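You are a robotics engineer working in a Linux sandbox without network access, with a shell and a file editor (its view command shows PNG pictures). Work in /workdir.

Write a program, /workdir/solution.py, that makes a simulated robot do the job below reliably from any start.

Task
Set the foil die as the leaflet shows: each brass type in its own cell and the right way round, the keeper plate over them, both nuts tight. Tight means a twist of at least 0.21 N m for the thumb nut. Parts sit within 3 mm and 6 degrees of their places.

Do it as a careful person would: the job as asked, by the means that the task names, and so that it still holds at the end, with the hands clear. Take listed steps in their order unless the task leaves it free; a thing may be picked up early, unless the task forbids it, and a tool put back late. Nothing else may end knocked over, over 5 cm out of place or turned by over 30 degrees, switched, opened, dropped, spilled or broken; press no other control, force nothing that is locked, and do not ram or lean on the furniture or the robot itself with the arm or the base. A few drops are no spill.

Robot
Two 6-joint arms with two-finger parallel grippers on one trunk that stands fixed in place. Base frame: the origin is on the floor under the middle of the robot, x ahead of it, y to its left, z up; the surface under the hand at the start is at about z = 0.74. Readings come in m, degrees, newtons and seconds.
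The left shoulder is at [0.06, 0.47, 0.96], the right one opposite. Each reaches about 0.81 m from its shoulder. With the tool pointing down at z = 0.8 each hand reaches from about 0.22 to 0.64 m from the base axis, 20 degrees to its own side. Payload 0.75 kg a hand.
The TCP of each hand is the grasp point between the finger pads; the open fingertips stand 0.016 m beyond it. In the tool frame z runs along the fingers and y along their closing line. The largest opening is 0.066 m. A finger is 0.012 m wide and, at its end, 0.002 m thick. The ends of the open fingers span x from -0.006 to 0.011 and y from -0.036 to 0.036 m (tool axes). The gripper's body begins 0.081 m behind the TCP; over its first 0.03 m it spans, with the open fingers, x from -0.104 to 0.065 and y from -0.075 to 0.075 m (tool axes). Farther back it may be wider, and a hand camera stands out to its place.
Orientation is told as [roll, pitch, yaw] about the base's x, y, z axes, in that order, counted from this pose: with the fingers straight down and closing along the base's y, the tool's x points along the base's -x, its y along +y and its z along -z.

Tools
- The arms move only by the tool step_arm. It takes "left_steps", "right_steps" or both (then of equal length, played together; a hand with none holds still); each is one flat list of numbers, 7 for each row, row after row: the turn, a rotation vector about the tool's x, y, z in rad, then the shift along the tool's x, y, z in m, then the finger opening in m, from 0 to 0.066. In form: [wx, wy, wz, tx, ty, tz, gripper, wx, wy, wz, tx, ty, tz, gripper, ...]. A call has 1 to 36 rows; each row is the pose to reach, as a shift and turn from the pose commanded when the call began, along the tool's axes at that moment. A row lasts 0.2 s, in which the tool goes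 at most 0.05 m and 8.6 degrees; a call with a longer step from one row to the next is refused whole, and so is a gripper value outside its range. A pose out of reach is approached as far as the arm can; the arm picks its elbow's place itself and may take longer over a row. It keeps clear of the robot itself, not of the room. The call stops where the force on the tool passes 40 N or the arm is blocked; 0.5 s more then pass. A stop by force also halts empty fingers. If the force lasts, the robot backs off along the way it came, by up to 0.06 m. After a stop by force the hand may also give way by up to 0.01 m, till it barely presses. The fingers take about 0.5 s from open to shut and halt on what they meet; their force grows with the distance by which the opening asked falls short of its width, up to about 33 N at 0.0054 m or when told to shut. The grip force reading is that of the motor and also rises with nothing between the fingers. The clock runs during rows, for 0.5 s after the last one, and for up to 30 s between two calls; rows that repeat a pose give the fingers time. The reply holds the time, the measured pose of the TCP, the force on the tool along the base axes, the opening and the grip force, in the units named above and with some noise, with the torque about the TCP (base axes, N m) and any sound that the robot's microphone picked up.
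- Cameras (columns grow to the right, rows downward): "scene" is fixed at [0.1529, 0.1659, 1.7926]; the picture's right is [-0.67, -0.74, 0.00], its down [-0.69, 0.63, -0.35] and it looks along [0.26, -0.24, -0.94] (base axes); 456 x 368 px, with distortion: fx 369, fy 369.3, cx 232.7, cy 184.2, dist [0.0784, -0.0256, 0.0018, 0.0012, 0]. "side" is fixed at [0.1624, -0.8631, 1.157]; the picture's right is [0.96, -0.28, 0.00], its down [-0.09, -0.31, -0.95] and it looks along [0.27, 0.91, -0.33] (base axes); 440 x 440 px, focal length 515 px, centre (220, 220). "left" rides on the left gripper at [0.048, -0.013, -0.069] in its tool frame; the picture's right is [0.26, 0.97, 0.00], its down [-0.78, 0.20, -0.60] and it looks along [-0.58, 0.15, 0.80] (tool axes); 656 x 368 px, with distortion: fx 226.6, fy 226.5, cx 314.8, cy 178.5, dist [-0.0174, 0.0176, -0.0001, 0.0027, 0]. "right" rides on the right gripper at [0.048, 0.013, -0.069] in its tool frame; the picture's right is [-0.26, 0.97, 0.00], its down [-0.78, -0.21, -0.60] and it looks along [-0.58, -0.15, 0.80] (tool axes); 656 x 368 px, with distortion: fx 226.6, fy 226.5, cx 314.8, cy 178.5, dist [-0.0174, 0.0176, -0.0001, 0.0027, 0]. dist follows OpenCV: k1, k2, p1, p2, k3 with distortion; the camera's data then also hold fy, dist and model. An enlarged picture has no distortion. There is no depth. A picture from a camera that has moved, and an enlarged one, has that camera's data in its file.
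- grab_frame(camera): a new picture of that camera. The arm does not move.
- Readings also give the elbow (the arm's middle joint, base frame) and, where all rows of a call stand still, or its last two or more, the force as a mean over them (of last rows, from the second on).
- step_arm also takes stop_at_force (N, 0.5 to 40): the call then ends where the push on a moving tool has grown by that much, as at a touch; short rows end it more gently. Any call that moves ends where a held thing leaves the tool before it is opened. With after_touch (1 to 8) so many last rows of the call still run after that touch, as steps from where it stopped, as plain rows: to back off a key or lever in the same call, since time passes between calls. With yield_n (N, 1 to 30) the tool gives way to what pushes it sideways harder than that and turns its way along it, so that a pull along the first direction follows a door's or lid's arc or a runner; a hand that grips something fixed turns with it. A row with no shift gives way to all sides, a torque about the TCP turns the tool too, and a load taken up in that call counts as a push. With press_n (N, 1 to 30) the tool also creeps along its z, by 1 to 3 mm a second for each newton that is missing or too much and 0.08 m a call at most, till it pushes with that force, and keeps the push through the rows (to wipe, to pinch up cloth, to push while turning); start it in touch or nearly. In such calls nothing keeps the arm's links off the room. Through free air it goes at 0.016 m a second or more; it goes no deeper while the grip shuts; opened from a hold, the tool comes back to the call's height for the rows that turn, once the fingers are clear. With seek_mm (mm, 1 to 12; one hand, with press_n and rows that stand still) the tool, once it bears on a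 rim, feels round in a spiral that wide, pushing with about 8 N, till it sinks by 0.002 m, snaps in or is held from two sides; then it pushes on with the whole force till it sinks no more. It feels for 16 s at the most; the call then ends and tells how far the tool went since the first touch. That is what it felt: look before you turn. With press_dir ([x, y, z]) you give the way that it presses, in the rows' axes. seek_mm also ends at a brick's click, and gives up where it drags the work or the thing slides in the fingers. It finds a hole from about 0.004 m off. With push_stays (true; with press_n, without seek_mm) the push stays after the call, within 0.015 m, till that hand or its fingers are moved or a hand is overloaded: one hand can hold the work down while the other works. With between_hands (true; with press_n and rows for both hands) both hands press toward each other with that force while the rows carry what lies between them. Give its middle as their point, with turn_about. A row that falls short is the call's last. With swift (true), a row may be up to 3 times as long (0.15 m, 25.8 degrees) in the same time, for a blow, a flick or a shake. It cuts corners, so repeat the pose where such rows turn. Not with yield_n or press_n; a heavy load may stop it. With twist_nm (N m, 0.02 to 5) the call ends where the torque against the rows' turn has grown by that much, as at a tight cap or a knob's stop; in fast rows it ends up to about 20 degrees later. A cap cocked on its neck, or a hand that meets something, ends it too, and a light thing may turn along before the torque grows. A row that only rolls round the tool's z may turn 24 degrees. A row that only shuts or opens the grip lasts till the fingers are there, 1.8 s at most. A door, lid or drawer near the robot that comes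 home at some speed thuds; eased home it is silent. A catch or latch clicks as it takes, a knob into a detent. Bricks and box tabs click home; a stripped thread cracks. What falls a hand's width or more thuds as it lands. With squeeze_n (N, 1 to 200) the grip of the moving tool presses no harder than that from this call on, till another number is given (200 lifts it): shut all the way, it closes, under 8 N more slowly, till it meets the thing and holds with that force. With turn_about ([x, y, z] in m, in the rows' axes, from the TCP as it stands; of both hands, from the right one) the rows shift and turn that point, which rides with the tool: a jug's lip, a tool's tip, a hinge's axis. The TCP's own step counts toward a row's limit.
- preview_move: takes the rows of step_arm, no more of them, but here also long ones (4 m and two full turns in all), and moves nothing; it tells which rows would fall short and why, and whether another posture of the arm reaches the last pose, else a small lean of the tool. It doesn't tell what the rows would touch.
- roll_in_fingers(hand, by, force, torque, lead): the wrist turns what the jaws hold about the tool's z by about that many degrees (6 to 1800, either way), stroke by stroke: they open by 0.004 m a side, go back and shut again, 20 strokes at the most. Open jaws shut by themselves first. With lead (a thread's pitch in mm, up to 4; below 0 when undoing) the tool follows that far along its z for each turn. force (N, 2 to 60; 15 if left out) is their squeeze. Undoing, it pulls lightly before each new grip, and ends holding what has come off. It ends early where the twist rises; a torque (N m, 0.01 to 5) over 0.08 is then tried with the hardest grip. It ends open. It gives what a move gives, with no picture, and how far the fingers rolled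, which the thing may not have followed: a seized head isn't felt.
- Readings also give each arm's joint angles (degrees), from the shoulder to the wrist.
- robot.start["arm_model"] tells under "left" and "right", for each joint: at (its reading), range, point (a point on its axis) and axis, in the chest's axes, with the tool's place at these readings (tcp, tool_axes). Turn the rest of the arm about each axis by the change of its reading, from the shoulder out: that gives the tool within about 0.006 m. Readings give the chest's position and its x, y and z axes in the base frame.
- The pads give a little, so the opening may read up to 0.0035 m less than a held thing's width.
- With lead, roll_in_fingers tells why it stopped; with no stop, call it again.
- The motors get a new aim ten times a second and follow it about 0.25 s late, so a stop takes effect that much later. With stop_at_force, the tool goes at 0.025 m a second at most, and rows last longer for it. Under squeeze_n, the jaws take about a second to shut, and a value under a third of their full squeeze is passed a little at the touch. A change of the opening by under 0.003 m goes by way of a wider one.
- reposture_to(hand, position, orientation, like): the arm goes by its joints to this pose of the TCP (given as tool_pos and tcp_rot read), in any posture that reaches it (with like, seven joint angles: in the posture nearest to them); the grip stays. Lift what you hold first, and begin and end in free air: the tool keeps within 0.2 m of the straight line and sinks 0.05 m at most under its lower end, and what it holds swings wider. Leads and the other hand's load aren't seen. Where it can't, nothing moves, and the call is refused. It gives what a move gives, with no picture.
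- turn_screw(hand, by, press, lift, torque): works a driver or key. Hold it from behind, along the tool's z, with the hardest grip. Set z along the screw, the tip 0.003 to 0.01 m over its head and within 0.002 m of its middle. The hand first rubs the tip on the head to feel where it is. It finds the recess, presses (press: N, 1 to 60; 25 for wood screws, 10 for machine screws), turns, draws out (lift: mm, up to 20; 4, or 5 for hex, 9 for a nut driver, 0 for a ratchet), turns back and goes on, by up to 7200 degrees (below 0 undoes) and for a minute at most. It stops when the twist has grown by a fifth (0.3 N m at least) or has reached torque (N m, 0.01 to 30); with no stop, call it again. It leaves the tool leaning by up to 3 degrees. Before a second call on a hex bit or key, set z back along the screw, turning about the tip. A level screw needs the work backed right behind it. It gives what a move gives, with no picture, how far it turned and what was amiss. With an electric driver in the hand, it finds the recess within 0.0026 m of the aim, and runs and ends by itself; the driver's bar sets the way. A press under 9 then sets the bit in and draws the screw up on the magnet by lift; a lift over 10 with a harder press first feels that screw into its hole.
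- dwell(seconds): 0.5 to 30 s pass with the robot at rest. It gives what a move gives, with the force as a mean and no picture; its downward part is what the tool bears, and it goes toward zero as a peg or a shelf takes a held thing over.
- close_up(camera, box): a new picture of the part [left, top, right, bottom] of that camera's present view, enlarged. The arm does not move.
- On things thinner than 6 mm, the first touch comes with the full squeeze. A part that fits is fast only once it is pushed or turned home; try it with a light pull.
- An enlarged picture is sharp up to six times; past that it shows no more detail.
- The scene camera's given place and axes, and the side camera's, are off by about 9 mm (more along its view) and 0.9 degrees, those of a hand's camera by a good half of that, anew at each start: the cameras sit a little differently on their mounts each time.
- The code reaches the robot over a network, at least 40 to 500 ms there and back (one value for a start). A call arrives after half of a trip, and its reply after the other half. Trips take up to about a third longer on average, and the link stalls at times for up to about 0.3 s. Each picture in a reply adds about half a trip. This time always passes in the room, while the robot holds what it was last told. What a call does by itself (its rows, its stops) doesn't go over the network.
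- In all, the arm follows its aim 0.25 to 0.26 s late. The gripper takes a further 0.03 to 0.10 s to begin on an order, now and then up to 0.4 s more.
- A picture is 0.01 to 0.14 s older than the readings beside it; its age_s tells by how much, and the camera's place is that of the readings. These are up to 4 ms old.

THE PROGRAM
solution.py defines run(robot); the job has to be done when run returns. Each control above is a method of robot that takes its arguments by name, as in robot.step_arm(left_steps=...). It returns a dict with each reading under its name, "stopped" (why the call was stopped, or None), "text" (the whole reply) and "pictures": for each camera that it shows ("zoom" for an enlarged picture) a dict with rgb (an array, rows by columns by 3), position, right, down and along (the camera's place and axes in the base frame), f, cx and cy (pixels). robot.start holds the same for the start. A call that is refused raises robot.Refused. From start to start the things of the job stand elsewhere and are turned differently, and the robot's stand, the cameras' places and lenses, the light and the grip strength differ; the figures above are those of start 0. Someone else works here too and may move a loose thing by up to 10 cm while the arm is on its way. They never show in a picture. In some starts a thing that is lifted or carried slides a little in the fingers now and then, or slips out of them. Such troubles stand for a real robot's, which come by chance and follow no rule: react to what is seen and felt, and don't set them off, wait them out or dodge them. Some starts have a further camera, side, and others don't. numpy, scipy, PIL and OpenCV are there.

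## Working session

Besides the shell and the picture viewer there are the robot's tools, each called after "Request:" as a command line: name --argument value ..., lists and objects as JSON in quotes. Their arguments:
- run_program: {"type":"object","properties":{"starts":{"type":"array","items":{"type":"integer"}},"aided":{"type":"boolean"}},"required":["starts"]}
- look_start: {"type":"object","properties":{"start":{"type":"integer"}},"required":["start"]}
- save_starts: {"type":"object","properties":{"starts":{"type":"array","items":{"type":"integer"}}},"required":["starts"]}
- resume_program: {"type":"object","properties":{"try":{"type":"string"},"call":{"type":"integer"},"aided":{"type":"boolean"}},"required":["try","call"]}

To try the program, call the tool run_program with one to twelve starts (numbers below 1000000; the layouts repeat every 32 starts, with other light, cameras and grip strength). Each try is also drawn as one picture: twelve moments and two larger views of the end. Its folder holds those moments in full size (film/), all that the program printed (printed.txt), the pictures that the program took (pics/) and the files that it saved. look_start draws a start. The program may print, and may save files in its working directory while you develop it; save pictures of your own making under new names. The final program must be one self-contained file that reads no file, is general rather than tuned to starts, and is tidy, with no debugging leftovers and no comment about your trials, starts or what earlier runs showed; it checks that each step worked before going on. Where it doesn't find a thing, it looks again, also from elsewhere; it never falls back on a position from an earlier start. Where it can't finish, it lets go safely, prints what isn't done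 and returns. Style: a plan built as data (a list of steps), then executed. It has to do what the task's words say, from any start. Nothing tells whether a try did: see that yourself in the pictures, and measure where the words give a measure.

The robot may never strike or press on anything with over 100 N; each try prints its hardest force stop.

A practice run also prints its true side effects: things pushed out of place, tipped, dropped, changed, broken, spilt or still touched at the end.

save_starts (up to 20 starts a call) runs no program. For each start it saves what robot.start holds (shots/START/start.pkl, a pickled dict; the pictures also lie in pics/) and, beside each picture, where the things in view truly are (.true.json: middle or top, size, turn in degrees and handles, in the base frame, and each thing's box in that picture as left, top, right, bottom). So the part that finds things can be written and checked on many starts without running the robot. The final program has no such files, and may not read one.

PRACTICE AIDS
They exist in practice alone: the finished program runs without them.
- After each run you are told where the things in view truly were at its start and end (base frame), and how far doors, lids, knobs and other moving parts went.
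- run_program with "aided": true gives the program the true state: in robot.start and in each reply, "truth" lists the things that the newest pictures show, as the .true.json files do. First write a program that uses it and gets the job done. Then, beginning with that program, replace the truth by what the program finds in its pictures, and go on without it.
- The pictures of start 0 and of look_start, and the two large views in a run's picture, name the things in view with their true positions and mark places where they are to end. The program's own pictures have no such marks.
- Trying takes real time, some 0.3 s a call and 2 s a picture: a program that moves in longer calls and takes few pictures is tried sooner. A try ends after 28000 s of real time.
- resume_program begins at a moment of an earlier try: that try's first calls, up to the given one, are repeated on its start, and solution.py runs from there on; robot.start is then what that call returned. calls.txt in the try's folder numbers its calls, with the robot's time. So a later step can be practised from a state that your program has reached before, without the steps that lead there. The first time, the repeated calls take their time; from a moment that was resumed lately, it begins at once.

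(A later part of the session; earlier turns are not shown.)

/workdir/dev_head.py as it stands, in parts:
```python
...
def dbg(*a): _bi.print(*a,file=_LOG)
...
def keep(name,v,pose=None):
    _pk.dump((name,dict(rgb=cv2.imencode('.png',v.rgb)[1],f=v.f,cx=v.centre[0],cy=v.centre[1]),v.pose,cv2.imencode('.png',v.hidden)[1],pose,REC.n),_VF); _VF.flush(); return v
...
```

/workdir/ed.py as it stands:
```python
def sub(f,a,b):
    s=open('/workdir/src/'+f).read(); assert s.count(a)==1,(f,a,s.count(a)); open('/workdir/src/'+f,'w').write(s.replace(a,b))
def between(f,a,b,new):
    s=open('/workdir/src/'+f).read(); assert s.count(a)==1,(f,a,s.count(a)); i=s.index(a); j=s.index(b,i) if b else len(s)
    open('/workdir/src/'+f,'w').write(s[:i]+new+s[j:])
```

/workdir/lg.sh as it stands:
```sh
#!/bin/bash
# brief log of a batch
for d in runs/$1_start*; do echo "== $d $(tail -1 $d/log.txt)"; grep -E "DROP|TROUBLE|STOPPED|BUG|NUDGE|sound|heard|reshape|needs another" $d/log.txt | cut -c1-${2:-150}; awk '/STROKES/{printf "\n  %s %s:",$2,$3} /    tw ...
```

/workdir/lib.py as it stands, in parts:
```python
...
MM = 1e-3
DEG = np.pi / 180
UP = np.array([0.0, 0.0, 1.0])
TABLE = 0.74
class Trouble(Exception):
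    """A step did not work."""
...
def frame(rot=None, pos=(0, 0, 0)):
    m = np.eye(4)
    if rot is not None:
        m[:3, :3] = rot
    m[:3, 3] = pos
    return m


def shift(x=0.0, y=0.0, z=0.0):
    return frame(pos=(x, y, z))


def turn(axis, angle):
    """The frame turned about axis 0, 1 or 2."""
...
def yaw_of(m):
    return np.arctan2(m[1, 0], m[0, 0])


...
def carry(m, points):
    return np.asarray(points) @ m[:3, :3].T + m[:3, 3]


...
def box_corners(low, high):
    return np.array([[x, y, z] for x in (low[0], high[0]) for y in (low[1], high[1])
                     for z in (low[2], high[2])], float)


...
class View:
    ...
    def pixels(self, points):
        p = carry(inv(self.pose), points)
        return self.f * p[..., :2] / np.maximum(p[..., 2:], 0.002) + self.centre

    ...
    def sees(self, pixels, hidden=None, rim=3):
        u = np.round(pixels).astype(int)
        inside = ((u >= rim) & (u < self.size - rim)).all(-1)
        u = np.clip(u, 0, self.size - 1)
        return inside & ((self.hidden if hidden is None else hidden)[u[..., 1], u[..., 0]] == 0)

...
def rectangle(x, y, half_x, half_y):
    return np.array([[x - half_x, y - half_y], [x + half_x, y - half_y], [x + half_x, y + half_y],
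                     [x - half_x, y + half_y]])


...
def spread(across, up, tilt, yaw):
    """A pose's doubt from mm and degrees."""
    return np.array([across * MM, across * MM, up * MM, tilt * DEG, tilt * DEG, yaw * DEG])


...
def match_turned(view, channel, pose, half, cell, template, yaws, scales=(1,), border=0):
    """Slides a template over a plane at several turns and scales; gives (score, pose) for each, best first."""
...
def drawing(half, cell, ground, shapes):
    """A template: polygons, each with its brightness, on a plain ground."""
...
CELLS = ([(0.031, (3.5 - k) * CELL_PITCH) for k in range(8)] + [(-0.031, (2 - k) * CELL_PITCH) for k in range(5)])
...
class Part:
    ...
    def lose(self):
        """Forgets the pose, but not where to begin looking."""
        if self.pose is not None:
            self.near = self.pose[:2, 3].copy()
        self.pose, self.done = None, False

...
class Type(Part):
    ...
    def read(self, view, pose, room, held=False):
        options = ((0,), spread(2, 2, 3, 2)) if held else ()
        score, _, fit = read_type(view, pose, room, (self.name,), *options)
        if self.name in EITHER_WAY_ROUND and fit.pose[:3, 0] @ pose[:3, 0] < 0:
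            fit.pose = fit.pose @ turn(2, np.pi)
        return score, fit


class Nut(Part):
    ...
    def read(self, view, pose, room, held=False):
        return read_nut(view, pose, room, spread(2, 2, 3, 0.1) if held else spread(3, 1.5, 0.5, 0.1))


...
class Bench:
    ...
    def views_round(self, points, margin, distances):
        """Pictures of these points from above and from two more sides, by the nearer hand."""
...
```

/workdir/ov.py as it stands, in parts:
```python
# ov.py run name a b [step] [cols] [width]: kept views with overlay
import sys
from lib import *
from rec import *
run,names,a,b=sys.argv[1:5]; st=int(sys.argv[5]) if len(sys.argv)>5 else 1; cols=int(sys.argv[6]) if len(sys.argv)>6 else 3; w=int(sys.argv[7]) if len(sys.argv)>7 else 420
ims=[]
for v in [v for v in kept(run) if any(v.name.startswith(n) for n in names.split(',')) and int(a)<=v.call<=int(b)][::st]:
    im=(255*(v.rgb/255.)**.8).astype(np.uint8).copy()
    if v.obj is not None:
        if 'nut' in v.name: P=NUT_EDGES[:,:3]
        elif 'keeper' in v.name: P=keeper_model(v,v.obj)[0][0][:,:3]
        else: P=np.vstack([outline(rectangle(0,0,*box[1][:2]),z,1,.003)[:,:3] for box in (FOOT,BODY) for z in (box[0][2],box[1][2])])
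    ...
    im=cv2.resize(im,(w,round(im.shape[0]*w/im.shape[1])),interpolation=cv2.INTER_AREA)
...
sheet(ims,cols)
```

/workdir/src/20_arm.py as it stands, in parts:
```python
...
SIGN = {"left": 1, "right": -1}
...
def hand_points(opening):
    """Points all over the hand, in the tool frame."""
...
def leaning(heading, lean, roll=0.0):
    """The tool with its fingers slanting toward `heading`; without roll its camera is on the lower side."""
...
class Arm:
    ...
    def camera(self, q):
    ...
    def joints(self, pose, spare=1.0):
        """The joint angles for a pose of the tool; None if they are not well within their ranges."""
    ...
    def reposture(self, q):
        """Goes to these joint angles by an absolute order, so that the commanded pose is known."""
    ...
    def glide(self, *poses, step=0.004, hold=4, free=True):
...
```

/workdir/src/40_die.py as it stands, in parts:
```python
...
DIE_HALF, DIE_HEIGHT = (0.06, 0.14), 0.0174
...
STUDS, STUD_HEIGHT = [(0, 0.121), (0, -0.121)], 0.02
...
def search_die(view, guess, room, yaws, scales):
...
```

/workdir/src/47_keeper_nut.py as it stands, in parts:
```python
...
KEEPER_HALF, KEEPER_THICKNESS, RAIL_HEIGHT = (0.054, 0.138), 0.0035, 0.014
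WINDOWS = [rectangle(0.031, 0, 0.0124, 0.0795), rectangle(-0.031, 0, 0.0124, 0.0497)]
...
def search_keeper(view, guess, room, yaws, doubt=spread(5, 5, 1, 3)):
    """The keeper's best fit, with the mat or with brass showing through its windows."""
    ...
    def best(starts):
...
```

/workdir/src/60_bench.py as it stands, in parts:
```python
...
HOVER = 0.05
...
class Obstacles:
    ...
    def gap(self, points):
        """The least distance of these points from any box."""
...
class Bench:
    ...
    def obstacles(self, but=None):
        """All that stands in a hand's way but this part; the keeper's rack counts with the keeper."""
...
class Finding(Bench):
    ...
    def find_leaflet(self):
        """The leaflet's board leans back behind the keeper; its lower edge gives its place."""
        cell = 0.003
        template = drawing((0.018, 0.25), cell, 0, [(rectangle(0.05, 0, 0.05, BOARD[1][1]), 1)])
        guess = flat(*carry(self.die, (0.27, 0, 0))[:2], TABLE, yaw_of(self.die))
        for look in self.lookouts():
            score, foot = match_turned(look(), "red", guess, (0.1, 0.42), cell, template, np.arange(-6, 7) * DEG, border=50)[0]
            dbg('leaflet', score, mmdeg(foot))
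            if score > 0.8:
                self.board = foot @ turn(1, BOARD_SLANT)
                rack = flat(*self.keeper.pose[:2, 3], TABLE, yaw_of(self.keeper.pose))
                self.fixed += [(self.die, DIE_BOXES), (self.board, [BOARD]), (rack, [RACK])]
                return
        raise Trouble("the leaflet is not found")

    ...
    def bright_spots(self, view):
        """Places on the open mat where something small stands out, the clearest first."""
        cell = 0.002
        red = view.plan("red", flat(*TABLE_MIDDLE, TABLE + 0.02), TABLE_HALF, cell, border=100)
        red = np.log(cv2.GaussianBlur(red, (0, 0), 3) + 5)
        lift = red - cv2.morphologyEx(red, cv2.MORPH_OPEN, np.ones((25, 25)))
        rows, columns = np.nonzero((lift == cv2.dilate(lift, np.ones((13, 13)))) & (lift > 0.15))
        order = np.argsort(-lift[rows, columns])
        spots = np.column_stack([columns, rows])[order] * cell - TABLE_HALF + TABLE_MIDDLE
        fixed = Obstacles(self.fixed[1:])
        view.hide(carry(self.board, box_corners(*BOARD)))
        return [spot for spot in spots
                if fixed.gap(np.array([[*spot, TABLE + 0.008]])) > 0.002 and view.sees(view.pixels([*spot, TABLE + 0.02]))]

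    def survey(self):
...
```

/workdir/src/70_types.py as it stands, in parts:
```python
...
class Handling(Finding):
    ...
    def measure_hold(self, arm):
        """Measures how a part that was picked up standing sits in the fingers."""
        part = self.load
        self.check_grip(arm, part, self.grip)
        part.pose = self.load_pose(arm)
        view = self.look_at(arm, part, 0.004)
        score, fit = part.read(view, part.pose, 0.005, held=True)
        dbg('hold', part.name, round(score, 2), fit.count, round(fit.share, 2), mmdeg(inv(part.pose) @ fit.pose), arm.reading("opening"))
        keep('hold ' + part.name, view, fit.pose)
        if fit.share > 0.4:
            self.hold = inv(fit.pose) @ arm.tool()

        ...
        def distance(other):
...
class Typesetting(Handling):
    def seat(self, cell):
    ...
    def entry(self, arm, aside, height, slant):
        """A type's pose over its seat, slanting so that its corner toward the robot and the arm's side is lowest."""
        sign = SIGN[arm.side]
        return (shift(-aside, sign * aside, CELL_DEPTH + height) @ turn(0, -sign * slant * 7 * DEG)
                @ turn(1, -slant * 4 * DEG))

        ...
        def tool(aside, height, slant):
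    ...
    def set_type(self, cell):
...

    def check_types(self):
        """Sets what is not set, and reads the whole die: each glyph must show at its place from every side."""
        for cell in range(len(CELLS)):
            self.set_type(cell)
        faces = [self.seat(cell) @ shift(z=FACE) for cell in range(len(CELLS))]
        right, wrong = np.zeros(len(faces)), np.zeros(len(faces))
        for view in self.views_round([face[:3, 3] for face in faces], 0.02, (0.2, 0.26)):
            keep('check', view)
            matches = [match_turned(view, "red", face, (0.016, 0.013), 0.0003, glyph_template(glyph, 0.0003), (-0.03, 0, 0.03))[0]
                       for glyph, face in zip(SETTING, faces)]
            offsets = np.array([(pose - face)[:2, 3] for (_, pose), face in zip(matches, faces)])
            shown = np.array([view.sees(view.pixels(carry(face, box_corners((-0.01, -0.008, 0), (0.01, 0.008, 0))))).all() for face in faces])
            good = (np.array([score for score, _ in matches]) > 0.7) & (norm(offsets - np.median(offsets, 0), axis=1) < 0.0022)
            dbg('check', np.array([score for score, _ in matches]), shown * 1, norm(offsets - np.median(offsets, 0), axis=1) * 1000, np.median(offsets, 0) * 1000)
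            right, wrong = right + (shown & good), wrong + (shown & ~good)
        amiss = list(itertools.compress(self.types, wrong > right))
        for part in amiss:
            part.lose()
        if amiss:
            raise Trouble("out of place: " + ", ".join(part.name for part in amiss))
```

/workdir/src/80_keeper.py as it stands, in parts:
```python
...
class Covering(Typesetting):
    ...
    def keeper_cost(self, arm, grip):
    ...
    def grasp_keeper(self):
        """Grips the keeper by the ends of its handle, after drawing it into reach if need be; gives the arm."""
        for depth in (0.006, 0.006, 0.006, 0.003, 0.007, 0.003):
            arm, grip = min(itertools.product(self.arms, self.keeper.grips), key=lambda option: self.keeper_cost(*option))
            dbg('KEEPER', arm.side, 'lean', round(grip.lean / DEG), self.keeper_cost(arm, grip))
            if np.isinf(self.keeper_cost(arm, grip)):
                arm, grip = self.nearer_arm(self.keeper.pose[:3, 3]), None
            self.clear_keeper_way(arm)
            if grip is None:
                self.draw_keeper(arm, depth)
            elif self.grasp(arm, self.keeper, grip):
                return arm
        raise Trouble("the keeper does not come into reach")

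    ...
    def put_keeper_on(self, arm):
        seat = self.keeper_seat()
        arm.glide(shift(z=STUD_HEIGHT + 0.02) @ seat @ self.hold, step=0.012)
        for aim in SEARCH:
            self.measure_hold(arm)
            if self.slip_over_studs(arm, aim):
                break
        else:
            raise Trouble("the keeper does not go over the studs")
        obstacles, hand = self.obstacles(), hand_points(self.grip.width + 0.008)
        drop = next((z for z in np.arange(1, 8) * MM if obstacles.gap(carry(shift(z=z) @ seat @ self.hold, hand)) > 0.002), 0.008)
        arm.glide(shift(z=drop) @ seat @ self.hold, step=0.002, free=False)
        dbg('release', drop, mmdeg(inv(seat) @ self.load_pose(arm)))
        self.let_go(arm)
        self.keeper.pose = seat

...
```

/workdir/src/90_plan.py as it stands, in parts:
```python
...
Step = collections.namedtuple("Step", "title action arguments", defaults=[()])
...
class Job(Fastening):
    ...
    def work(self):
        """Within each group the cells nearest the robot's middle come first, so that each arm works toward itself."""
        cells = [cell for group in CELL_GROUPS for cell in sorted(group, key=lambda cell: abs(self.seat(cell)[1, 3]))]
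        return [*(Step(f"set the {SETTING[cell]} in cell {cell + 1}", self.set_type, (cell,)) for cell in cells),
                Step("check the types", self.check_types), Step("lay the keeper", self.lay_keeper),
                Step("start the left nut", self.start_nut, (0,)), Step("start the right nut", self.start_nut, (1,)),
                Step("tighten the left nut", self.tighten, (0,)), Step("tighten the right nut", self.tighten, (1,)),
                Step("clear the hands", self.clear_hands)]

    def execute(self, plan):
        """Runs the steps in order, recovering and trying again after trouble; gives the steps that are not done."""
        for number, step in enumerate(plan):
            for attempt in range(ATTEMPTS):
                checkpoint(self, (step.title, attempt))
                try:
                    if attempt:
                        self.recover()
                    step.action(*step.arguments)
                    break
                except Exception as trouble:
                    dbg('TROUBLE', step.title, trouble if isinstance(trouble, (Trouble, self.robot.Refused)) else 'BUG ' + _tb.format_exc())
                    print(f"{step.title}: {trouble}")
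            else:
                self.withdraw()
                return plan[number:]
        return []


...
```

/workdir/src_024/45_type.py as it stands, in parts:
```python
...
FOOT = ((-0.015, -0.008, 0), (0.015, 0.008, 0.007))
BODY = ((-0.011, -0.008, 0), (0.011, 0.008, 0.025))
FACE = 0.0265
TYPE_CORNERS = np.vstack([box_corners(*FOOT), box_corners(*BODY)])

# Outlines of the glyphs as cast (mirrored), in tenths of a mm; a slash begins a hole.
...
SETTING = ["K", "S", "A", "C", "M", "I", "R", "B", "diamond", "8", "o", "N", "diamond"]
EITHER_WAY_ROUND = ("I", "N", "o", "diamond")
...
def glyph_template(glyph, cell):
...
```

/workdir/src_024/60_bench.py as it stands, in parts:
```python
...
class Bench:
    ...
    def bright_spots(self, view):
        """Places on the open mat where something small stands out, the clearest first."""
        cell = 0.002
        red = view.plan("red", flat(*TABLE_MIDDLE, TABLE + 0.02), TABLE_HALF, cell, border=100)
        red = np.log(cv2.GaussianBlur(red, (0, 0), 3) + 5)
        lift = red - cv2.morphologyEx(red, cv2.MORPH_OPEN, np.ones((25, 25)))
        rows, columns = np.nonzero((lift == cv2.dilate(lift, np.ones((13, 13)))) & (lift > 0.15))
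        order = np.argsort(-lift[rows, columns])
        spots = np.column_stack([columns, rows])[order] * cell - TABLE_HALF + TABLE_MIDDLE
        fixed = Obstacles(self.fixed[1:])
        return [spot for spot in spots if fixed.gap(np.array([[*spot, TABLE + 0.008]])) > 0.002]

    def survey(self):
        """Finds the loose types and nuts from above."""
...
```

```bash
cd /workdir; grep -v '^spot' runs/046_start119/log.txt | grep -v '^  #.*reach' | cut -c1-150 | head -48; ./lg.sh 047; grep -v '^  #\|^spot\|twist' runs/047_start114/log.txt | cut -c1-130 | head -32
```

```text
== call 729 ('044_start119', 1939.9) t 0 real 0
== call 740 ('lay the keeper', 0) t 1952.8 real 12
find keeper 80 0.31 [530.7  55.8 761.9   3.   10.6   0.7]
find keeper 73 0.28 [529.8  56.4 765.3   2.5  10.4   0.5]
find keeper 75 0.28 [530.9  55.5 761.2   3.4  10.4   0.9]
find keeper 72 0.25 [519.   61.7 754.6  -0.3   0.4  -0.6]
find keeper 75 0.28 [522.9  57.8 753.6   0.2   5.7  -0.3]
find keeper 71 0.26 [525.6  59.  750.4  -2.1   6.9  -1.9]
find keeper 72 0.33 [518.   54.3 757.7   0.7   2.2  -0. ]
find keeper 77 0.36 [518.8  54.3 757.2   0.7   2.8  -0.1]
inspect keeper [0.91 0.55 0.73] [68.   7.5  6.1  0.1 26.9 -0.1]
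KEEPER left lean 45 2.0649782348520582
refind keeper 1.23 [-0.6 -0.5  0.1 -0.1  0.1 -0.1]
at grip [ 0.5 -0.1 -0.  -0.1  0.1  0.1]
gripped 0.0315 33.5
slid [ 0.9  0.7  1.   0.3 -0.1  0.1] [67.5 40.9  6.5 -0.1 27.   0. ] [14.9, -15.0, -5.3]
trial lift 0.568 13.9695179688486
  #775 STOPPED step_arm stopped in row 12 (left hand): the held thing left the tool; the commanded pose is now the measured one
TROUBLE lay the keeper the left arm was stopped
== call 776 ('lay the keeper', 1) t 2032.0 real 68
find keeper 109 0.42 [533.3  80.6 764.9  -2.   11.9   3.8]
inspect keeper [0.92 0.56 0.6 ] [74.9 30.   2.8 -1.  23.2  4.7]
KEEPER left lean 45 0.7414098273476168
refind keeper 1.33 [-0.5  0.3  0.1 -0.1  0.1 -0.1]
at grip [-0.3  0.7 -0.3  0.1 -0.1 -0. ]
gripped 0.0315 33.1
slid [-0.  -1.   1.5 -0.3  0.1 -0. ] [74.5 34.3  3.  -0.2 23.3  0. ] [15.9, -15.4, -6.5]
trial lift 0.566 14.434151424979502
hold keeper 1.31 125 0.65 [-0.4  0.4  0.2  0.1  0.1  0.2] 0.0315
  holes [ 0.29 -1.07 -4.62] [ 0.43 -0.81  6.63]
  holes [ 0.97 -1.2  -8.87] [ -1.    -1.19 -10.38]
release 0.004 [-0.2 -1.1  5.2  0.3 -0.3 -0.4]
inspect keeper [0.91 0.99 0.97] [ 1.  -0.7  0.8  0.   0.1  0.1]
real time 139 calls 819
== runs/047_start114 real time 1062 calls 1277
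reshape nut 68.65 [ 0.2 -1.2  0.   0.  -0.  -3. ]
reshape nut 146.53 [ 0.2 -1.2  0.   0.  -0.   9. ]
reshape nut 103.63 [ 0. -0.  1.  3.  0. -0.]
  left 57: 0.23 0.37 0.37 0.43
  right 57: 0.21 0.28 0.38 0.46
== call 742 ('044_start114', 1929.5) t 0 real 0
== call 752 ('start the right nut', 0) t 1942.6 real 11
search nut [470.    57.26 750.  ] score 78 tilt 180 [469.93  57.26 761.  ]
search nut [470.   117.26 750.  ] score 15 tilt 0 [471.43 133.04 771.5 ]
search nut [469.93  57.26 761.  ] score 90 tilt 180 [469.93  57.26 761.  ]
MOVE nut left lean -170 0.028 [0.47 0.06 0.78] 180 (array([0.32, 0.18]), 140, 180)
reshape nut 68.65 [ 0.2 -1.2  0.   0.  -0.  -3. ]
at grip [-0.2  0.1 -0.1 -0.1 -0.   0. ]
gripped 0.0262 33.1
put [ 0.4 -0.2  2.2 -0.  -0.2 -0.2]
search nut [319.57 180.15 740.  ] score 124 tilt 180 [319.64 178.72 740.  ]
MOVE nut left lean 140 0.028 [0.32 0.18 0.76] 180 (array([ 0.31, -0.17]), -60, 90)
reshape nut 146.53 [ 0.2 -1.2  0.   0.  -0.   9. ]
at grip [-0.8  0.8 -0.8 -0.1 -0.3  0. ]
gripped 0.0266 32.8
put [-1.  -0.9  0.5  0.1 -0.2 -0.2]
search nut [ 319.51 -180.88  740.  ] score 107 tilt 90 [ 318.08 -180.88  740.  ]
MOVE nut right lean 60 0.028 [ 0.31 -0.17  0.75] 90 (array([0.32, 0.18]), 60, 15)
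reshape nut 103.63 [ 0. -0.  1.  3.  0. -0.]
at grip [-1.   1.1  0.1  0.1 -0.1  0.2]
gripped 0.0262 32.8
put [ 1.7  0.7  7.2  0.1 -0.8  0.1]
search nut [321.16 183.38 740.  ] score 96 tilt 0 [316.88 180.52 740.  ]
MOVE nut right lean 30 0.028 [0.32 0.18 0.74] 0 None
refind nut 0.93 [ 0.6 -0.2  1.8  0.1 -0.1  0. ]
at grip [-1.2 -1.3 -2.  -0.1  0.2  0.1]
gripped 0.0262 32.6
hold nut 0.35 9 0.13 [ 4.3 -2.7  0.   0.6  0.4 -0. ] 0.0262
  above [-0.1 -0.1  5.2]
  down  [ 0.3  1.1 -1.5]
hold nut 0.37 0 0.0 [-5.   1.5  0.   0.   0.  -0. ] 0.0262
  above [-0.8  0.3  3.6]
```

```bash
cd /workdir && cat > p1.py <<'E'
from ed import *
between('70_types.py','    def check_types(self):',None,'''    def misread(self):
        """The types whose glyphs do not show at their places, as the die is read from three sides."""
        cell, faces = 0.0003, [self.seat(cell) @ shift(z=FACE) for cell in range(len(CELLS))]
        corners, votes = box_corners((-0.01, -0.008, 0), (0.01, 0.008, 0)), np.zeros(len(faces))
        for view in self.views_round([face[:3, 3] for face in faces], 0.02, (0.2, 0.26)):
            keep('check', view)
            scores, poses = zip(*(
                match_turned(view, "red", face, (0.016, 0.013), cell, glyph_template(glyph, cell), (-0.03, 0, 0.03))[0]
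                for glyph, face in zip(SETTING, faces)))
            offsets = np.subtract(poses, faces)[:, :2, 3]
            shown = np.array([view.sees(view.pixels(carry(face, corners))).all() for face in faces])
            good = (np.array(scores) > 0.7) & (norm(offsets - np.median(offsets, 0), axis=1) < 0.0022)
            dbg('check', np.array(scores), shown * 1, norm(offsets - np.median(offsets, 0), axis=1) * 1000, np.median(offsets, 0) * 1000)
            votes += shown * np.where(good, 1, -1)
        return list(itertools.compress(self.types, votes < 0))

    def check_types(self, mend):
        """Reads the whole die. While it can be mended, the types found amiss are set anew at the next attempt."""
        for cell in range(len(CELLS)):
            self.set_type(cell)
        amiss = self.misread()
        for part in amiss if mend else ():
            part.lose()
        if amiss:
            raise Trouble("out of place: " + ", ".join(part.name for part in amiss))


''')
between('90_plan.py','        return [*(Step(f"set the','    def execute','''        return [*(Step(f"set the {SETTING[cell]} in cell {cell + 1}", self.set_type, (cell,)) for cell in cells),
                Step("check the types", self.check_types, (True,)),
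                Step("lay the keeper", self.lay_keeper),
                Step("start the left nut", self.start_nut, (0,)),
                Step("start the right nut", self.start_nut, (1,)),
                Step("tighten the left nut", self.tighten, (0,)),
                Step("tighten the right nut", self.tighten, (1,)),
                Step("check the types under the keeper", self.check_types, (False,)),
                Step("clear the hands", self.clear_hands)]

''')
E
python3 p1.py && cat > final.py <<'E'
"""final.py: builds final_solution.py from src without the dev calls, and lints it."""
import ast,glob,re,builtins,sys,collections
src=''.join(open(f).read() for f in sorted(glob.glob('/workdir/src/[0-9]*.py')))
out=[l for l in src.split('\n') if not re.match(r"\s*(dbg\(|keep\(|note\(|checkpoint\(|for view in views: keep\(|before = self\.q$)",l)]
text='\n'.join(out).rstrip('\n')+'\n'
open('/workdir/final_solution.py','w').write(text)
tree=ast.parse(text)
for k,l in enumerate(text.split('\n'),1):
    if len(l)>120: print('long',k,len(l),l.strip()[:200])
    if l!=l.rstrip(): print('trailing',k)
names=collections.Counter(n.id for n in ast.walk(tree) if isinstance(n,ast.Name) and isinstance(n.ctx,ast.Load))
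attrs=collections.Counter(n.attr for n in ast.walk(tree) if isinstance(n,ast.Attribute) and isinstance(n.ctx,ast.Load))
bound=set(dir(builtins))
for n in ast.walk(tree):
    if isinstance(n,ast.Name) and not isinstance(n.ctx,ast.Load): bound.add(n.id)
    elif isinstance(n,(ast.FunctionDef,ast.ClassDef)): bound.add(n.name)
    elif isinstance(n,ast.arg): bound.add(n.arg)
    elif isinstance(n,ast.alias): bound.add(n.asname or n.name)
    elif isinstance(n,ast.ExceptHandler) and n.name: bound.add(n.name)
print('undefined',[n for n in names if n not in bound])
for n in ast.walk(tree):
    if isinstance(n,(ast.FunctionDef,ast.ClassDef)) and not names[n.name] and not attrs[n.name] and n.name not in('run','__init__'): print('unused def',n.name)
    if isinstance(n,ast.Attribute) and isinstance(n.ctx,ast.Store) and not attrs[n.attr]: print('unused attr',n.attr)
    if isinstance(n,ast.FunctionDef):
        loads={m.id for m in ast.walk(n) if isinstance(m,ast.Name) and isinstance(m.ctx,ast.Load)}
        for m in ast.walk(n):
            if isinstance(m,ast.Name) and isinstance(m.ctx,ast.Store) and m.id not in loads and m.id!='_': print('unused local',n.name,m.id)
            if isinstance(m,ast.arg) and m.arg not in loads and m.arg not in('self','_'): print('unused arg',n.name,m.arg)
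for n in tree.body:
    if isinstance(n,ast.Assign):
        for m in ast.walk(n):
            if isinstance(m,ast.Name) and isinstance(m.ctx,ast.Store) and not names[m.id]: print('unused global',m.id)
print(len(out),'lines')
E
python3 final.py; sed -n '/^GLYPHS\|^SETTING\|^EITHER/,/^def glyph_template/p' src/45_type.py | cut -c1-140; grep -n '"warm"\|"cool"\|"grey"\|"green"' final_solution.py | cut -c1-110
```

```text
long 358 122 for lean, aside, roll, down in itertools.product((-10, 5, 20, 35), (-20, 0, 20), range(-150, 151, 30), (-0.4, 0)):
long 378 122 return np.array([view.sees(view.pixels(carry(view.pose @ inv(self.camera(q)), points))).mean() for q in postures])
long 597 122 DIE_BOXES = ([((-DIE_HALF[0], -DIE_HALF[1], -DIE_HEIGHT), (*DIE_HALF, 0)), ((-0.05, -0.165, -0.02), (0.05, 0.165, -0.01))]
long 763 123 template = drawing(half, cell, 1, [(rectangle(0, 0, *KEEPER_HALF), 0)] + [(window, through) for window in WINDOWS])
long 775 127 pose = best([guess] + [search_keeper(view, shift(z=rise) @ guess, 0.03, np.arange(-4, 5, 2) * DEG, spread(5, 6, 4, 3)).pose
long 870 122 releases = [turn(axis, sign * tilt * DEG) for axis, tilt in ((0, 15), (1, 18), (0, 90), (1, 103)) for sign in (1, -1)]
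long 1161 129 arm.reposture(arm.joints(shift(0.4, 0.15 * SIGN[arm.side], 1.05) @ leaning(0, 25 * DEG, np.pi / 2 * SIGN[arm.side])))
long 1220 127 score, foot = match_turned(look(), "red", guess, (0.1, 0.42), cell, template, np.arange(-6, 7) * DEG, border=50)[0]
long 1243 133 fit = search_die(view, fit.pose if fit.share > 0.6 else self.die, 0.07, np.arange(-12, 13, 3) * DEG, (0.92, 1, 1.08))
long 1264 123 if fixed.gap(np.array([[*spot, TABLE + 0.008]])) > 0.002 and view.sees(view.pixels([*spot, TABLE + 0.02]))]
long 1272 121 shown = [k == 0 or view.sees(view.pixels([*spot, TABLE + 0.02]), rim=0.03 * view.f / view.distance(self.die))
long 1513 121 hand, stages = carry(tool, hand_points(0)), [HOVER * UP, 0.015 * UP, *np.linspace(0, stroke + back * way, 5)]
long 1595 123 if not 0 <= grip.lean < 36 * DEG or abs(side) < 0.5 or (side * sign < 0 and SETTING[cell] not in EITHER_WAY_ROUND):
long 1711 129 pulls = [(-back, aside * SIGN[arm.side], 0) for back in np.arange(0, 0.05, 0.002) for aside in np.arange(0, 0.13, 0.002)]
long 1739 123 if arm.joints(tool(-0.026, 0, -depth), 1.6) is not None and arm.joints(tool(-0.026, 0, 0.05), 1.6) is not None:
long 1749 122 arm.glide(tool(-0.034, y, -depth - 0.001), tool(-0.035 - back, y + aside, -depth - 0.002), step=0.003, free=False)
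long 1763 122 arm, grip = min(itertools.product(self.arms, self.keeper.grips), key=lambda option: self.keeper_cost(*option))
long 1778 130 squared = frame(turn(2, yaw_of(self.die) - yaw_of(self.origin))[:3, :3] @ self.origin[:3, :3], self.origin[:3, 3])
long 1829 130 drop = next((z for z in np.arange(1, 8) * MM if obstacles.gap(carry(shift(z=z) @ seat @ self.hold, hand)) > 0.002), 0.008)
undefined []
unused arg die_model view
unused arg die_model pose
unused arg brassness red
unused arg finger_model pose
unused arg looks mirrored
unused local measure_hold score
unused global TYPE_CORNERS
2057 lines
GLYPHS = {name: [np.array([point.split(",") for point in loop.split()], float) / 1e4 for loop in text.split("/")]
          for name, text in GLYPH_OUTLINES.items()}
GLYPH_EDGES = {name: np.vstack([outline(loop, FACE, -1, 0.001) for loop in loops]) for name, loops in GLYPHS.items()}
# The leaflet's setting, cell by cell: the far row from left to right, then the near row.
SETTING = ["K", "S", "A", "C", "M", "I", "R", "B", "diamond", "8", "o", "N", "diamond"]
EITHER_WAY_ROUND = ("I", "N", "o", "diamond")


def box_silhouette(low, high, eye, step):
    """The edges of a box that stand against the background as seen from `eye`."""
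    sides, middle, edges = np.array([low, high]), np.add(low, high) / 2, []
    facing = np.array([eye < sides[0], eye > sides[1]])
    for axis, m, n in itertools.product(range(3), (0, 1), (0, 1)):
        i, j = (axis + 1) % 3, (axis + 2) % 3
        if facing[m, i] != facing[n, j]:
            ends = sides.copy()
            ends[:, i], ends[:, j] = sides[m, i], sides[n, j]
            edges.append(edge(*ends, middle - ends.mean(0), step, 0.0007))
    return np.vstack(edges)


def beside(view, pose, edges, corners):
    """Those edge points that lie off a convex body in the picture."""
    hull = cv2.convexHull(np.float32(view.pixels(carry(pose, corners))))
    points = view.pixels(carry(pose, edges[:, :3] - 0.03 * edges[:, 6:]))
    return edges[[cv2.pointPolygonTest(hull, u, False) < 0 for u in points.tolist()]]


def type_silhouette(view, pose):
    eye = (inv(pose) @ view.pose)[:3, 3]
    return np.vstack([beside(view, pose, box_silhouette(*box, eye, 0.0012), box_corners(*other))
                      for box, other in ((FOOT, BODY), (BODY, FOOT))])


def type_model(glyph):
    def model(view, pose):
        face_shows = (inv(pose) @ view.pose)[2, 3] > FACE + 0.015
        return [(type_silhouette(view, pose), "warm", None)] + [(GLYPH_EDGES[glyph], "red", None)] * int(face_shows)
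    return model


@functools.lru_cache(None)
def glyph_template(glyph, cell):
391:CHANNELS = {"grey": (0.34, 0.33, 0.33), "red": (1, 0, 0), "green": (0, 1, 0), "blue": (0, 0, 1),
392:            "warm": (0.7, 0.5, -1.2), "cool": (-1, 0, 1.3)}
610:    return [(DIE_EDGES, "grey", None)]
699:        return [(type_silhouette(view, pose), "warm", None)] + [(GLYPH_EDGES[glyph], "red", None)] * int(f
762:    for channel, through in (("cool", 0.7), ("blue", 0.25)):
961:    rgb = [view.plan(channel, plane, (half, half), MM / 2) for channel in ("red", "green", "blue")]
```

```bash
cd /workdir && cat > p1.py <<'E'
from ed import *
sub('20_arm.py','''        for lean, aside, roll, down in itertools.product((-10, 5, 20, 35), (-20, 0, 20), range(-150, 151, 30), (-0.4, 0)):
''','''        leans, rolls = (-10, 5, 20, 35), range(-150, 151, 30)
        for lean, aside, roll, down in itertools.product(leans, (-20, 0, 20), rolls, (-0.4, 0)):
''')
sub('20_arm.py','''        return np.array([view.sees(view.pixels(carry(view.pose @ inv(self.camera(q)), points))).mean() for q in postures])
''','''        moves = [view.pose @ inv(self.camera(q)) for q in postures]
        return np.array([view.sees(view.pixels(carry(move, points))).mean() for move in moves])
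''')
sub('40_die.py','''DIE_BOXES = ([((-DIE_HALF[0], -DIE_HALF[1], -DIE_HEIGHT), (*DIE_HALF, 0)), ((-0.05, -0.165, -0.02), (0.05, 0.165, -0.01))]
             + [((x - 0.004, y - 0.004, 0), (x + 0.004, y + 0.004, STUD_HEIGHT)) for x, y in STUDS])
''','''DIE_BOXES = [((-DIE_HALF[0], -DIE_HALF[1], -DIE_HEIGHT), (*DIE_HALF, 0)),
             ((-0.05, -0.165, -0.02), (0.05, 0.165, -0.01)),
             *(((x - 0.004, y - 0.004, 0), (x + 0.004, y + 0.004, STUD_HEIGHT)) for x, y in STUDS)]
''')
sub('45_type.py','TYPE_CORNERS = np.vstack([box_corners(*FOOT), box_corners(*BODY)])\n','')
sub('47_keeper_nut.py','''        template = drawing(half, cell, 1, [(rectangle(0, 0, *KEEPER_HALF), 0)] + [(window, through) for window in WINDOWS])
        starts += match_turned(view, channel, guess, half + room, cell, template, yaws, border=80)[:2]
''','''        shapes = [(rectangle(0, 0, *KEEPER_HALF), 0)] + [(window, through) for window in WINDOWS]
        template = drawing(half, cell, 1, shapes)
        starts += match_turned(view, channel, guess, half + room, cell, template, yaws, border=80)[:2]
''')
sub('47_keeper_nut.py','''    pose = best([guess] + [search_keeper(view, shift(z=rise) @ guess, 0.03, np.arange(-4, 5, 2) * DEG, spread(5, 6, 4, 3)).pose
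''','''    yaws = np.arange(-4, 5, 2) * DEG
    pose = best([guess] + [search_keeper(view, shift(z=rise) @ guess, 0.03, yaws, spread(5, 6, 4, 3)).pose
''')
sub('48_parts.py','''    releases = [turn(axis, sign * tilt * DEG) for axis, tilt in ((0, 15), (1, 18), (0, 90), (1, 103)) for sign in (1, -1)]
''','''    releases = [turn(axis, sign * tilt * DEG)
                for axis, tilt in ((0, 15), (1, 18), (0, 90), (1, 103)) for sign in (1, -1)]
''')
sub('60_bench.py','''            arm.reposture(arm.joints(shift(0.4, 0.15 * SIGN[arm.side], 1.05) @ leaning(0, 25 * DEG, np.pi / 2 * SIGN[arm.side])))
''','''            sign = SIGN[arm.side]
            arm.reposture(arm.joints(shift(0.4, 0.15 * sign, 1.05) @ leaning(0, 25 * DEG, 90 * DEG * sign)))
''')
sub('60_bench.py','''        cell = 0.003
        template = drawing((0.018''','''        cell, yaws = 0.003, np.arange(-6, 7) * DEG
        template = drawing((0.018''')
sub('60_bench.py','cell, template, np.arange(-6, 7) * DEG, border=50)[0]','cell, template, yaws, border=50)[0]')
sub('60_bench.py','''                fit = search_die(view, fit.pose if fit.share > 0.6 else self.die, 0.07, np.arange(-12, 13, 3) * DEG, (0.92, 1, 1.08))
''','''                guess = fit.pose if fit.share > 0.6 else self.die
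                fit = search_die(view, guess, 0.07, np.arange(-12, 13, 3) * DEG, (0.92, 1, 1.08))
''')
sub('60_bench.py','''        return [spot for spot in spots
                if fixed.gap(np.array([[*spot, TABLE + 0.008]])) > 0.002 and view.sees(view.pixels([*spot, TABLE + 0.02]))]
''','''        return [spot for spot in spots if fixed.gap(np.array([[*spot, TABLE + 0.008]])) > 0.002
                and view.sees(view.pixels([*spot, TABLE + 0.02]))]
''')
sub('60_bench.py','''            shown = [k == 0 or view.sees(view.pixels([*spot, TABLE + 0.02]), rim=0.03 * view.f / view.distance(self.die))
                     for k, spot in enumerate(spots)]
''','''            rim = 0.03 * view.f / view.distance(self.die)
            shown = [True] + [view.sees(view.pixels([*spot, TABLE + 0.02]), rim=rim) for spot in spots[1:]]
''')
sub('70_types.py','''            hand, stages = carry(tool, hand_points(0)), [HOVER * UP, 0.015 * UP, *np.linspace(0, stroke + back * way, 5)]
''','''            hand = carry(tool, hand_points(0))
            stages = [HOVER * UP, 0.015 * UP, *np.linspace(0, stroke + back * way, 5)]
''')
sub('70_types.py','''        if not 0 <= grip.lean < 36 * DEG or abs(side) < 0.5 or (side * sign < 0 and SETTING[cell] not in EITHER_WAY_ROUND):
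            return np.inf
''','''        if not 0 <= grip.lean < 36 * DEG or (abs(side) if SETTING[cell] in EITHER_WAY_ROUND else side * sign) < 0.5:
            return np.inf
''')
sub('70_types.py','''        score, fit = part.read(view, part.pose, 0.005, held=True)
        dbg('hold', part.name, round(score, 2), fit''','''        _, fit = part.read(view, part.pose, 0.005, held=True)
        dbg('hold', part.name, round(_, 2), fit''')
sub('80_keeper.py','''        pulls = [(-back, aside * SIGN[arm.side], 0) for back in np.arange(0, 0.05, 0.002) for aside in np.arange(0, 0.13, 0.002)]
''','''        pulls = [(-back, aside * SIGN[arm.side], 0)
                 for back in np.arange(0, 0.05, 0.002) for aside in np.arange(0, 0.13, 0.002)]
''')
sub('80_keeper.py','''            if arm.joints(tool(-0.026, 0, -depth), 1.6) is not None and arm.joints(tool(-0.026, 0, 0.05), 1.6) is not None:
''','''            if all(arm.joints(tool(-0.026, 0, z), 1.6) is not None for z in (-depth, 0.05)):
''')
sub('80_keeper.py','''        arm.glide(tool(-0.034, y, -depth - 0.001), tool(-0.035 - back, y + aside, -depth - 0.002), step=0.003, free=False)
''','''        arm.glide(tool(-0.034, y, -depth - 0.001), tool(-0.035 - back, y + aside, -depth - 0.002),
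                  step=0.003, free=False)
''')
sub('80_keeper.py','''        for depth in (0.006, 0.006, 0.006, 0.003, 0.007, 0.003):
            arm, grip = min(itertools.product(self.arms, self.keeper.grips), key=lambda option: self.keeper_cost(*option))
''','''        options = list(itertools.product(self.arms, self.keeper.grips))
        for depth in (0.006, 0.006, 0.006, 0.003, 0.007, 0.003):
            arm, grip = min(options, key=lambda option: self.keeper_cost(*option))
''')
sub('80_keeper.py','''                squared = frame(turn(2, yaw_of(self.die) - yaw_of(self.origin))[:3, :3] @ self.origin[:3, :3], self.origin[:3, 3])
''','''                squared = turn(2, yaw_of(self.die) - yaw_of(self.origin)) @ self.origin
                squared[:3, 3] = self.origin[:3, 3]
''')
sub('80_keeper.py','''        obstacles, hand = self.obstacles(), hand_points(self.grip.width + 0.008)
        drop = next((z for z in np.arange(1, 8) * MM if obstacles.gap(carry(shift(z=z) @ seat @ self.hold, hand)) > 0.002), 0.008)
''','''        obstacles, hand = self.obstacles(), carry(seat @ self.hold, hand_points(self.grip.width + 0.008))
        drop = next((z for z in np.arange(1, 8) * MM if obstacles.gap(hand + z * UP) > 0.002), 0.008)
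''')
E
python3 p1.py && python3 final.py && cat > t29.py <<'E'
import glob,re,collections
nut=collections.Counter(); ty=collections.Counter(); kp=collections.Counter()
for d in sorted(glob.glob('runs/04[4-7]_start*')+glob.glob('runs/03[3-8]_start*')):
    blocks=re.split(r'^== call',open(d+'/log.txt').read(),flags=re.M)
    for b in blocks:
        head=b.split('\n')[0]
        if 'DROP' in b or 'STOPPED' in b: continue
        if 'start the' in head and '  above' in b:
            n=b.count('  above'); h=re.findall(r'^hold nut (\S+) \d+ (\S+)',b,flags=re.M); m=re.findall(r'^MOVE nut (\w+) lean (\S+)',b,flags=re.M)
            nut[n]+=1
            if n>1 or float(h[-1][1])<.4: print(d,head[:40],n,h[-n:][:3],m[-1])
        if 'set the' in head and 'entry' in b: ty[b.count('entry')]+=1
        if 'lay the' in head and 'holes' in b: kp[b.count('hold keeper')]+=1
print(nut,ty,kp)
E
python3 t29.py
```

```text
undefined []
unused arg die_model view
unused arg die_model pose
unused arg brassness red
unused arg finger_model pose
unused arg looks mirrored
2069 lines
runs/033_start106  420 ('start the left nut', 0) t 1072.8  2 [('0.84', '0.75'), ('0.67', '0.82')] ('left', '40')
runs/033_start107  464 ('start the left nut', 0) t 1209.5  2 [('0.84', '0.92'), ('0.85', '0.89')] ('left', '40')
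runs/037_start103  459 ('start the left nut', 0) t 1209.3  2 [('0.55', '0.74'), ('0.79', '0.85')] ('left', '50')
runs/038_start108  759 ('start the right nut', 1) t 2015.2 10 [('0.46', '0.16'), ('0.42', '0.16'), ('0.37', '0.0')] ('right', '30')
runs/038_start113  951 ('start the right nut', 1) t 2960.3 2 [('0.78', '0.89'), ('0.85', '0.86')] ('right', '30')
runs/044_start115  571 ('start the left nut', 1) t 1528.6  3 [('0.75', '0.56'), ('0.68', '0.73'), ('0.69', '0.65')] ('left', '40')
runs/047_start114  752 ('start the right nut', 0) t 1942.6 9 [('0.35', '0.13'), ('0.37', '0.0'), ('0.4', '0.0')] ('right', '30')
Counter({1: 27, 2: 4, 10: 1, 3: 1, 9: 1}) Counter({1: 279, 2: 10}) Counter({1: 20, 2: 1})
```

```bash
cd /workdir && grep -v '^  #\|^spot\|twist' runs/047_start114/log.txt | cut -c1-130 | sed -n '25,60p'; python3 ov.py 047_start114 "hold nut,refind nut" 0 2000 2 3 420
```

```text
refind nut 0.93 [ 0.6 -0.2  1.8  0.1 -0.1  0. ]
at grip [-1.2 -1.3 -2.  -0.1  0.2  0.1]
gripped 0.0262 32.6
hold nut 0.35 9 0.13 [ 4.3 -2.7  0.   0.6  0.4 -0. ] 0.0262
  above [-0.1 -0.1  5.2]
  down  [ 0.3  1.1 -1.5]
hold nut 0.37 0 0.0 [-5.   1.5  0.   0.   0.  -0. ] 0.0262
  above [-0.8  0.3  3.6]
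  down  [-0.1  0.6 -1.3]
hold nut 0.4 0 0.0 [-5.  1.  0. -0. -0.  0.] 0.0262
  above [-0.3  1.5  1.1]
  down  [ 1.5  1.8 -0.7]
hold nut 0.41 9 0.15 [-5.9  0.6 -0.9  0.6  0.2  0. ] 0.0262
  above [1.  0.9 5.4]
  down  [ 0.4  1.  -1.7]
hold nut 0.35 0 0.0 [-5.  1.  0.  0. -0.  0.] 0.0262
  above [3.8 0.7 7.1]
  down  [ 3.4  2.3 -0.2]
hold nut 0.44 10 0.17 [-4.9  1.   1.2 -1.  -1.9 -0. ] 0.0262
  above [0.1 1.8 5.1]
  down  [ 0.6  0.9 -2.7]
hold nut 0.5 0 0.0 [-5.  1.  0. -0.  0.  0.] 0.0262
  above [-3.2  0.1  5.9]
  down  [-1.2  0.  -2.7]
hold nut 0.66 47 0.72 [ 0.1 -0.8 -3.5  0.3 -4.   0. ] 0.0262
  above [2.7 0.7 2. ]
  down  [ 5.5  3.3 -2.3]
hold nut 0.4 0 0.0 [ 0.1  0.  -0.2 -0.4 -0.2 -0. ] 0.0262
  above [ 1.2 -1.5  3.1]
  down  [ 3.1  1.7 -6.2]
  nut 0.93 64 0.89 [-0.61 -0.66  9.37]
== call 894 ('tighten the left nut', 0) t 2434.7 real 479
STROKES left 57 [0, 0, 0, 0, 0, 0, 0, 0, 0, 0, 0, 0, 0, 0, 0, 0, 0, 0, 0]
  nut 0.91 55 0.76 [-0.08 -0.31  9.77]
  nut 0.9 49 0.68 [ 0.09 -0.32  8.73]
  nut 0.9 56 0.78 [-0.17 -0.15  7.39]
```

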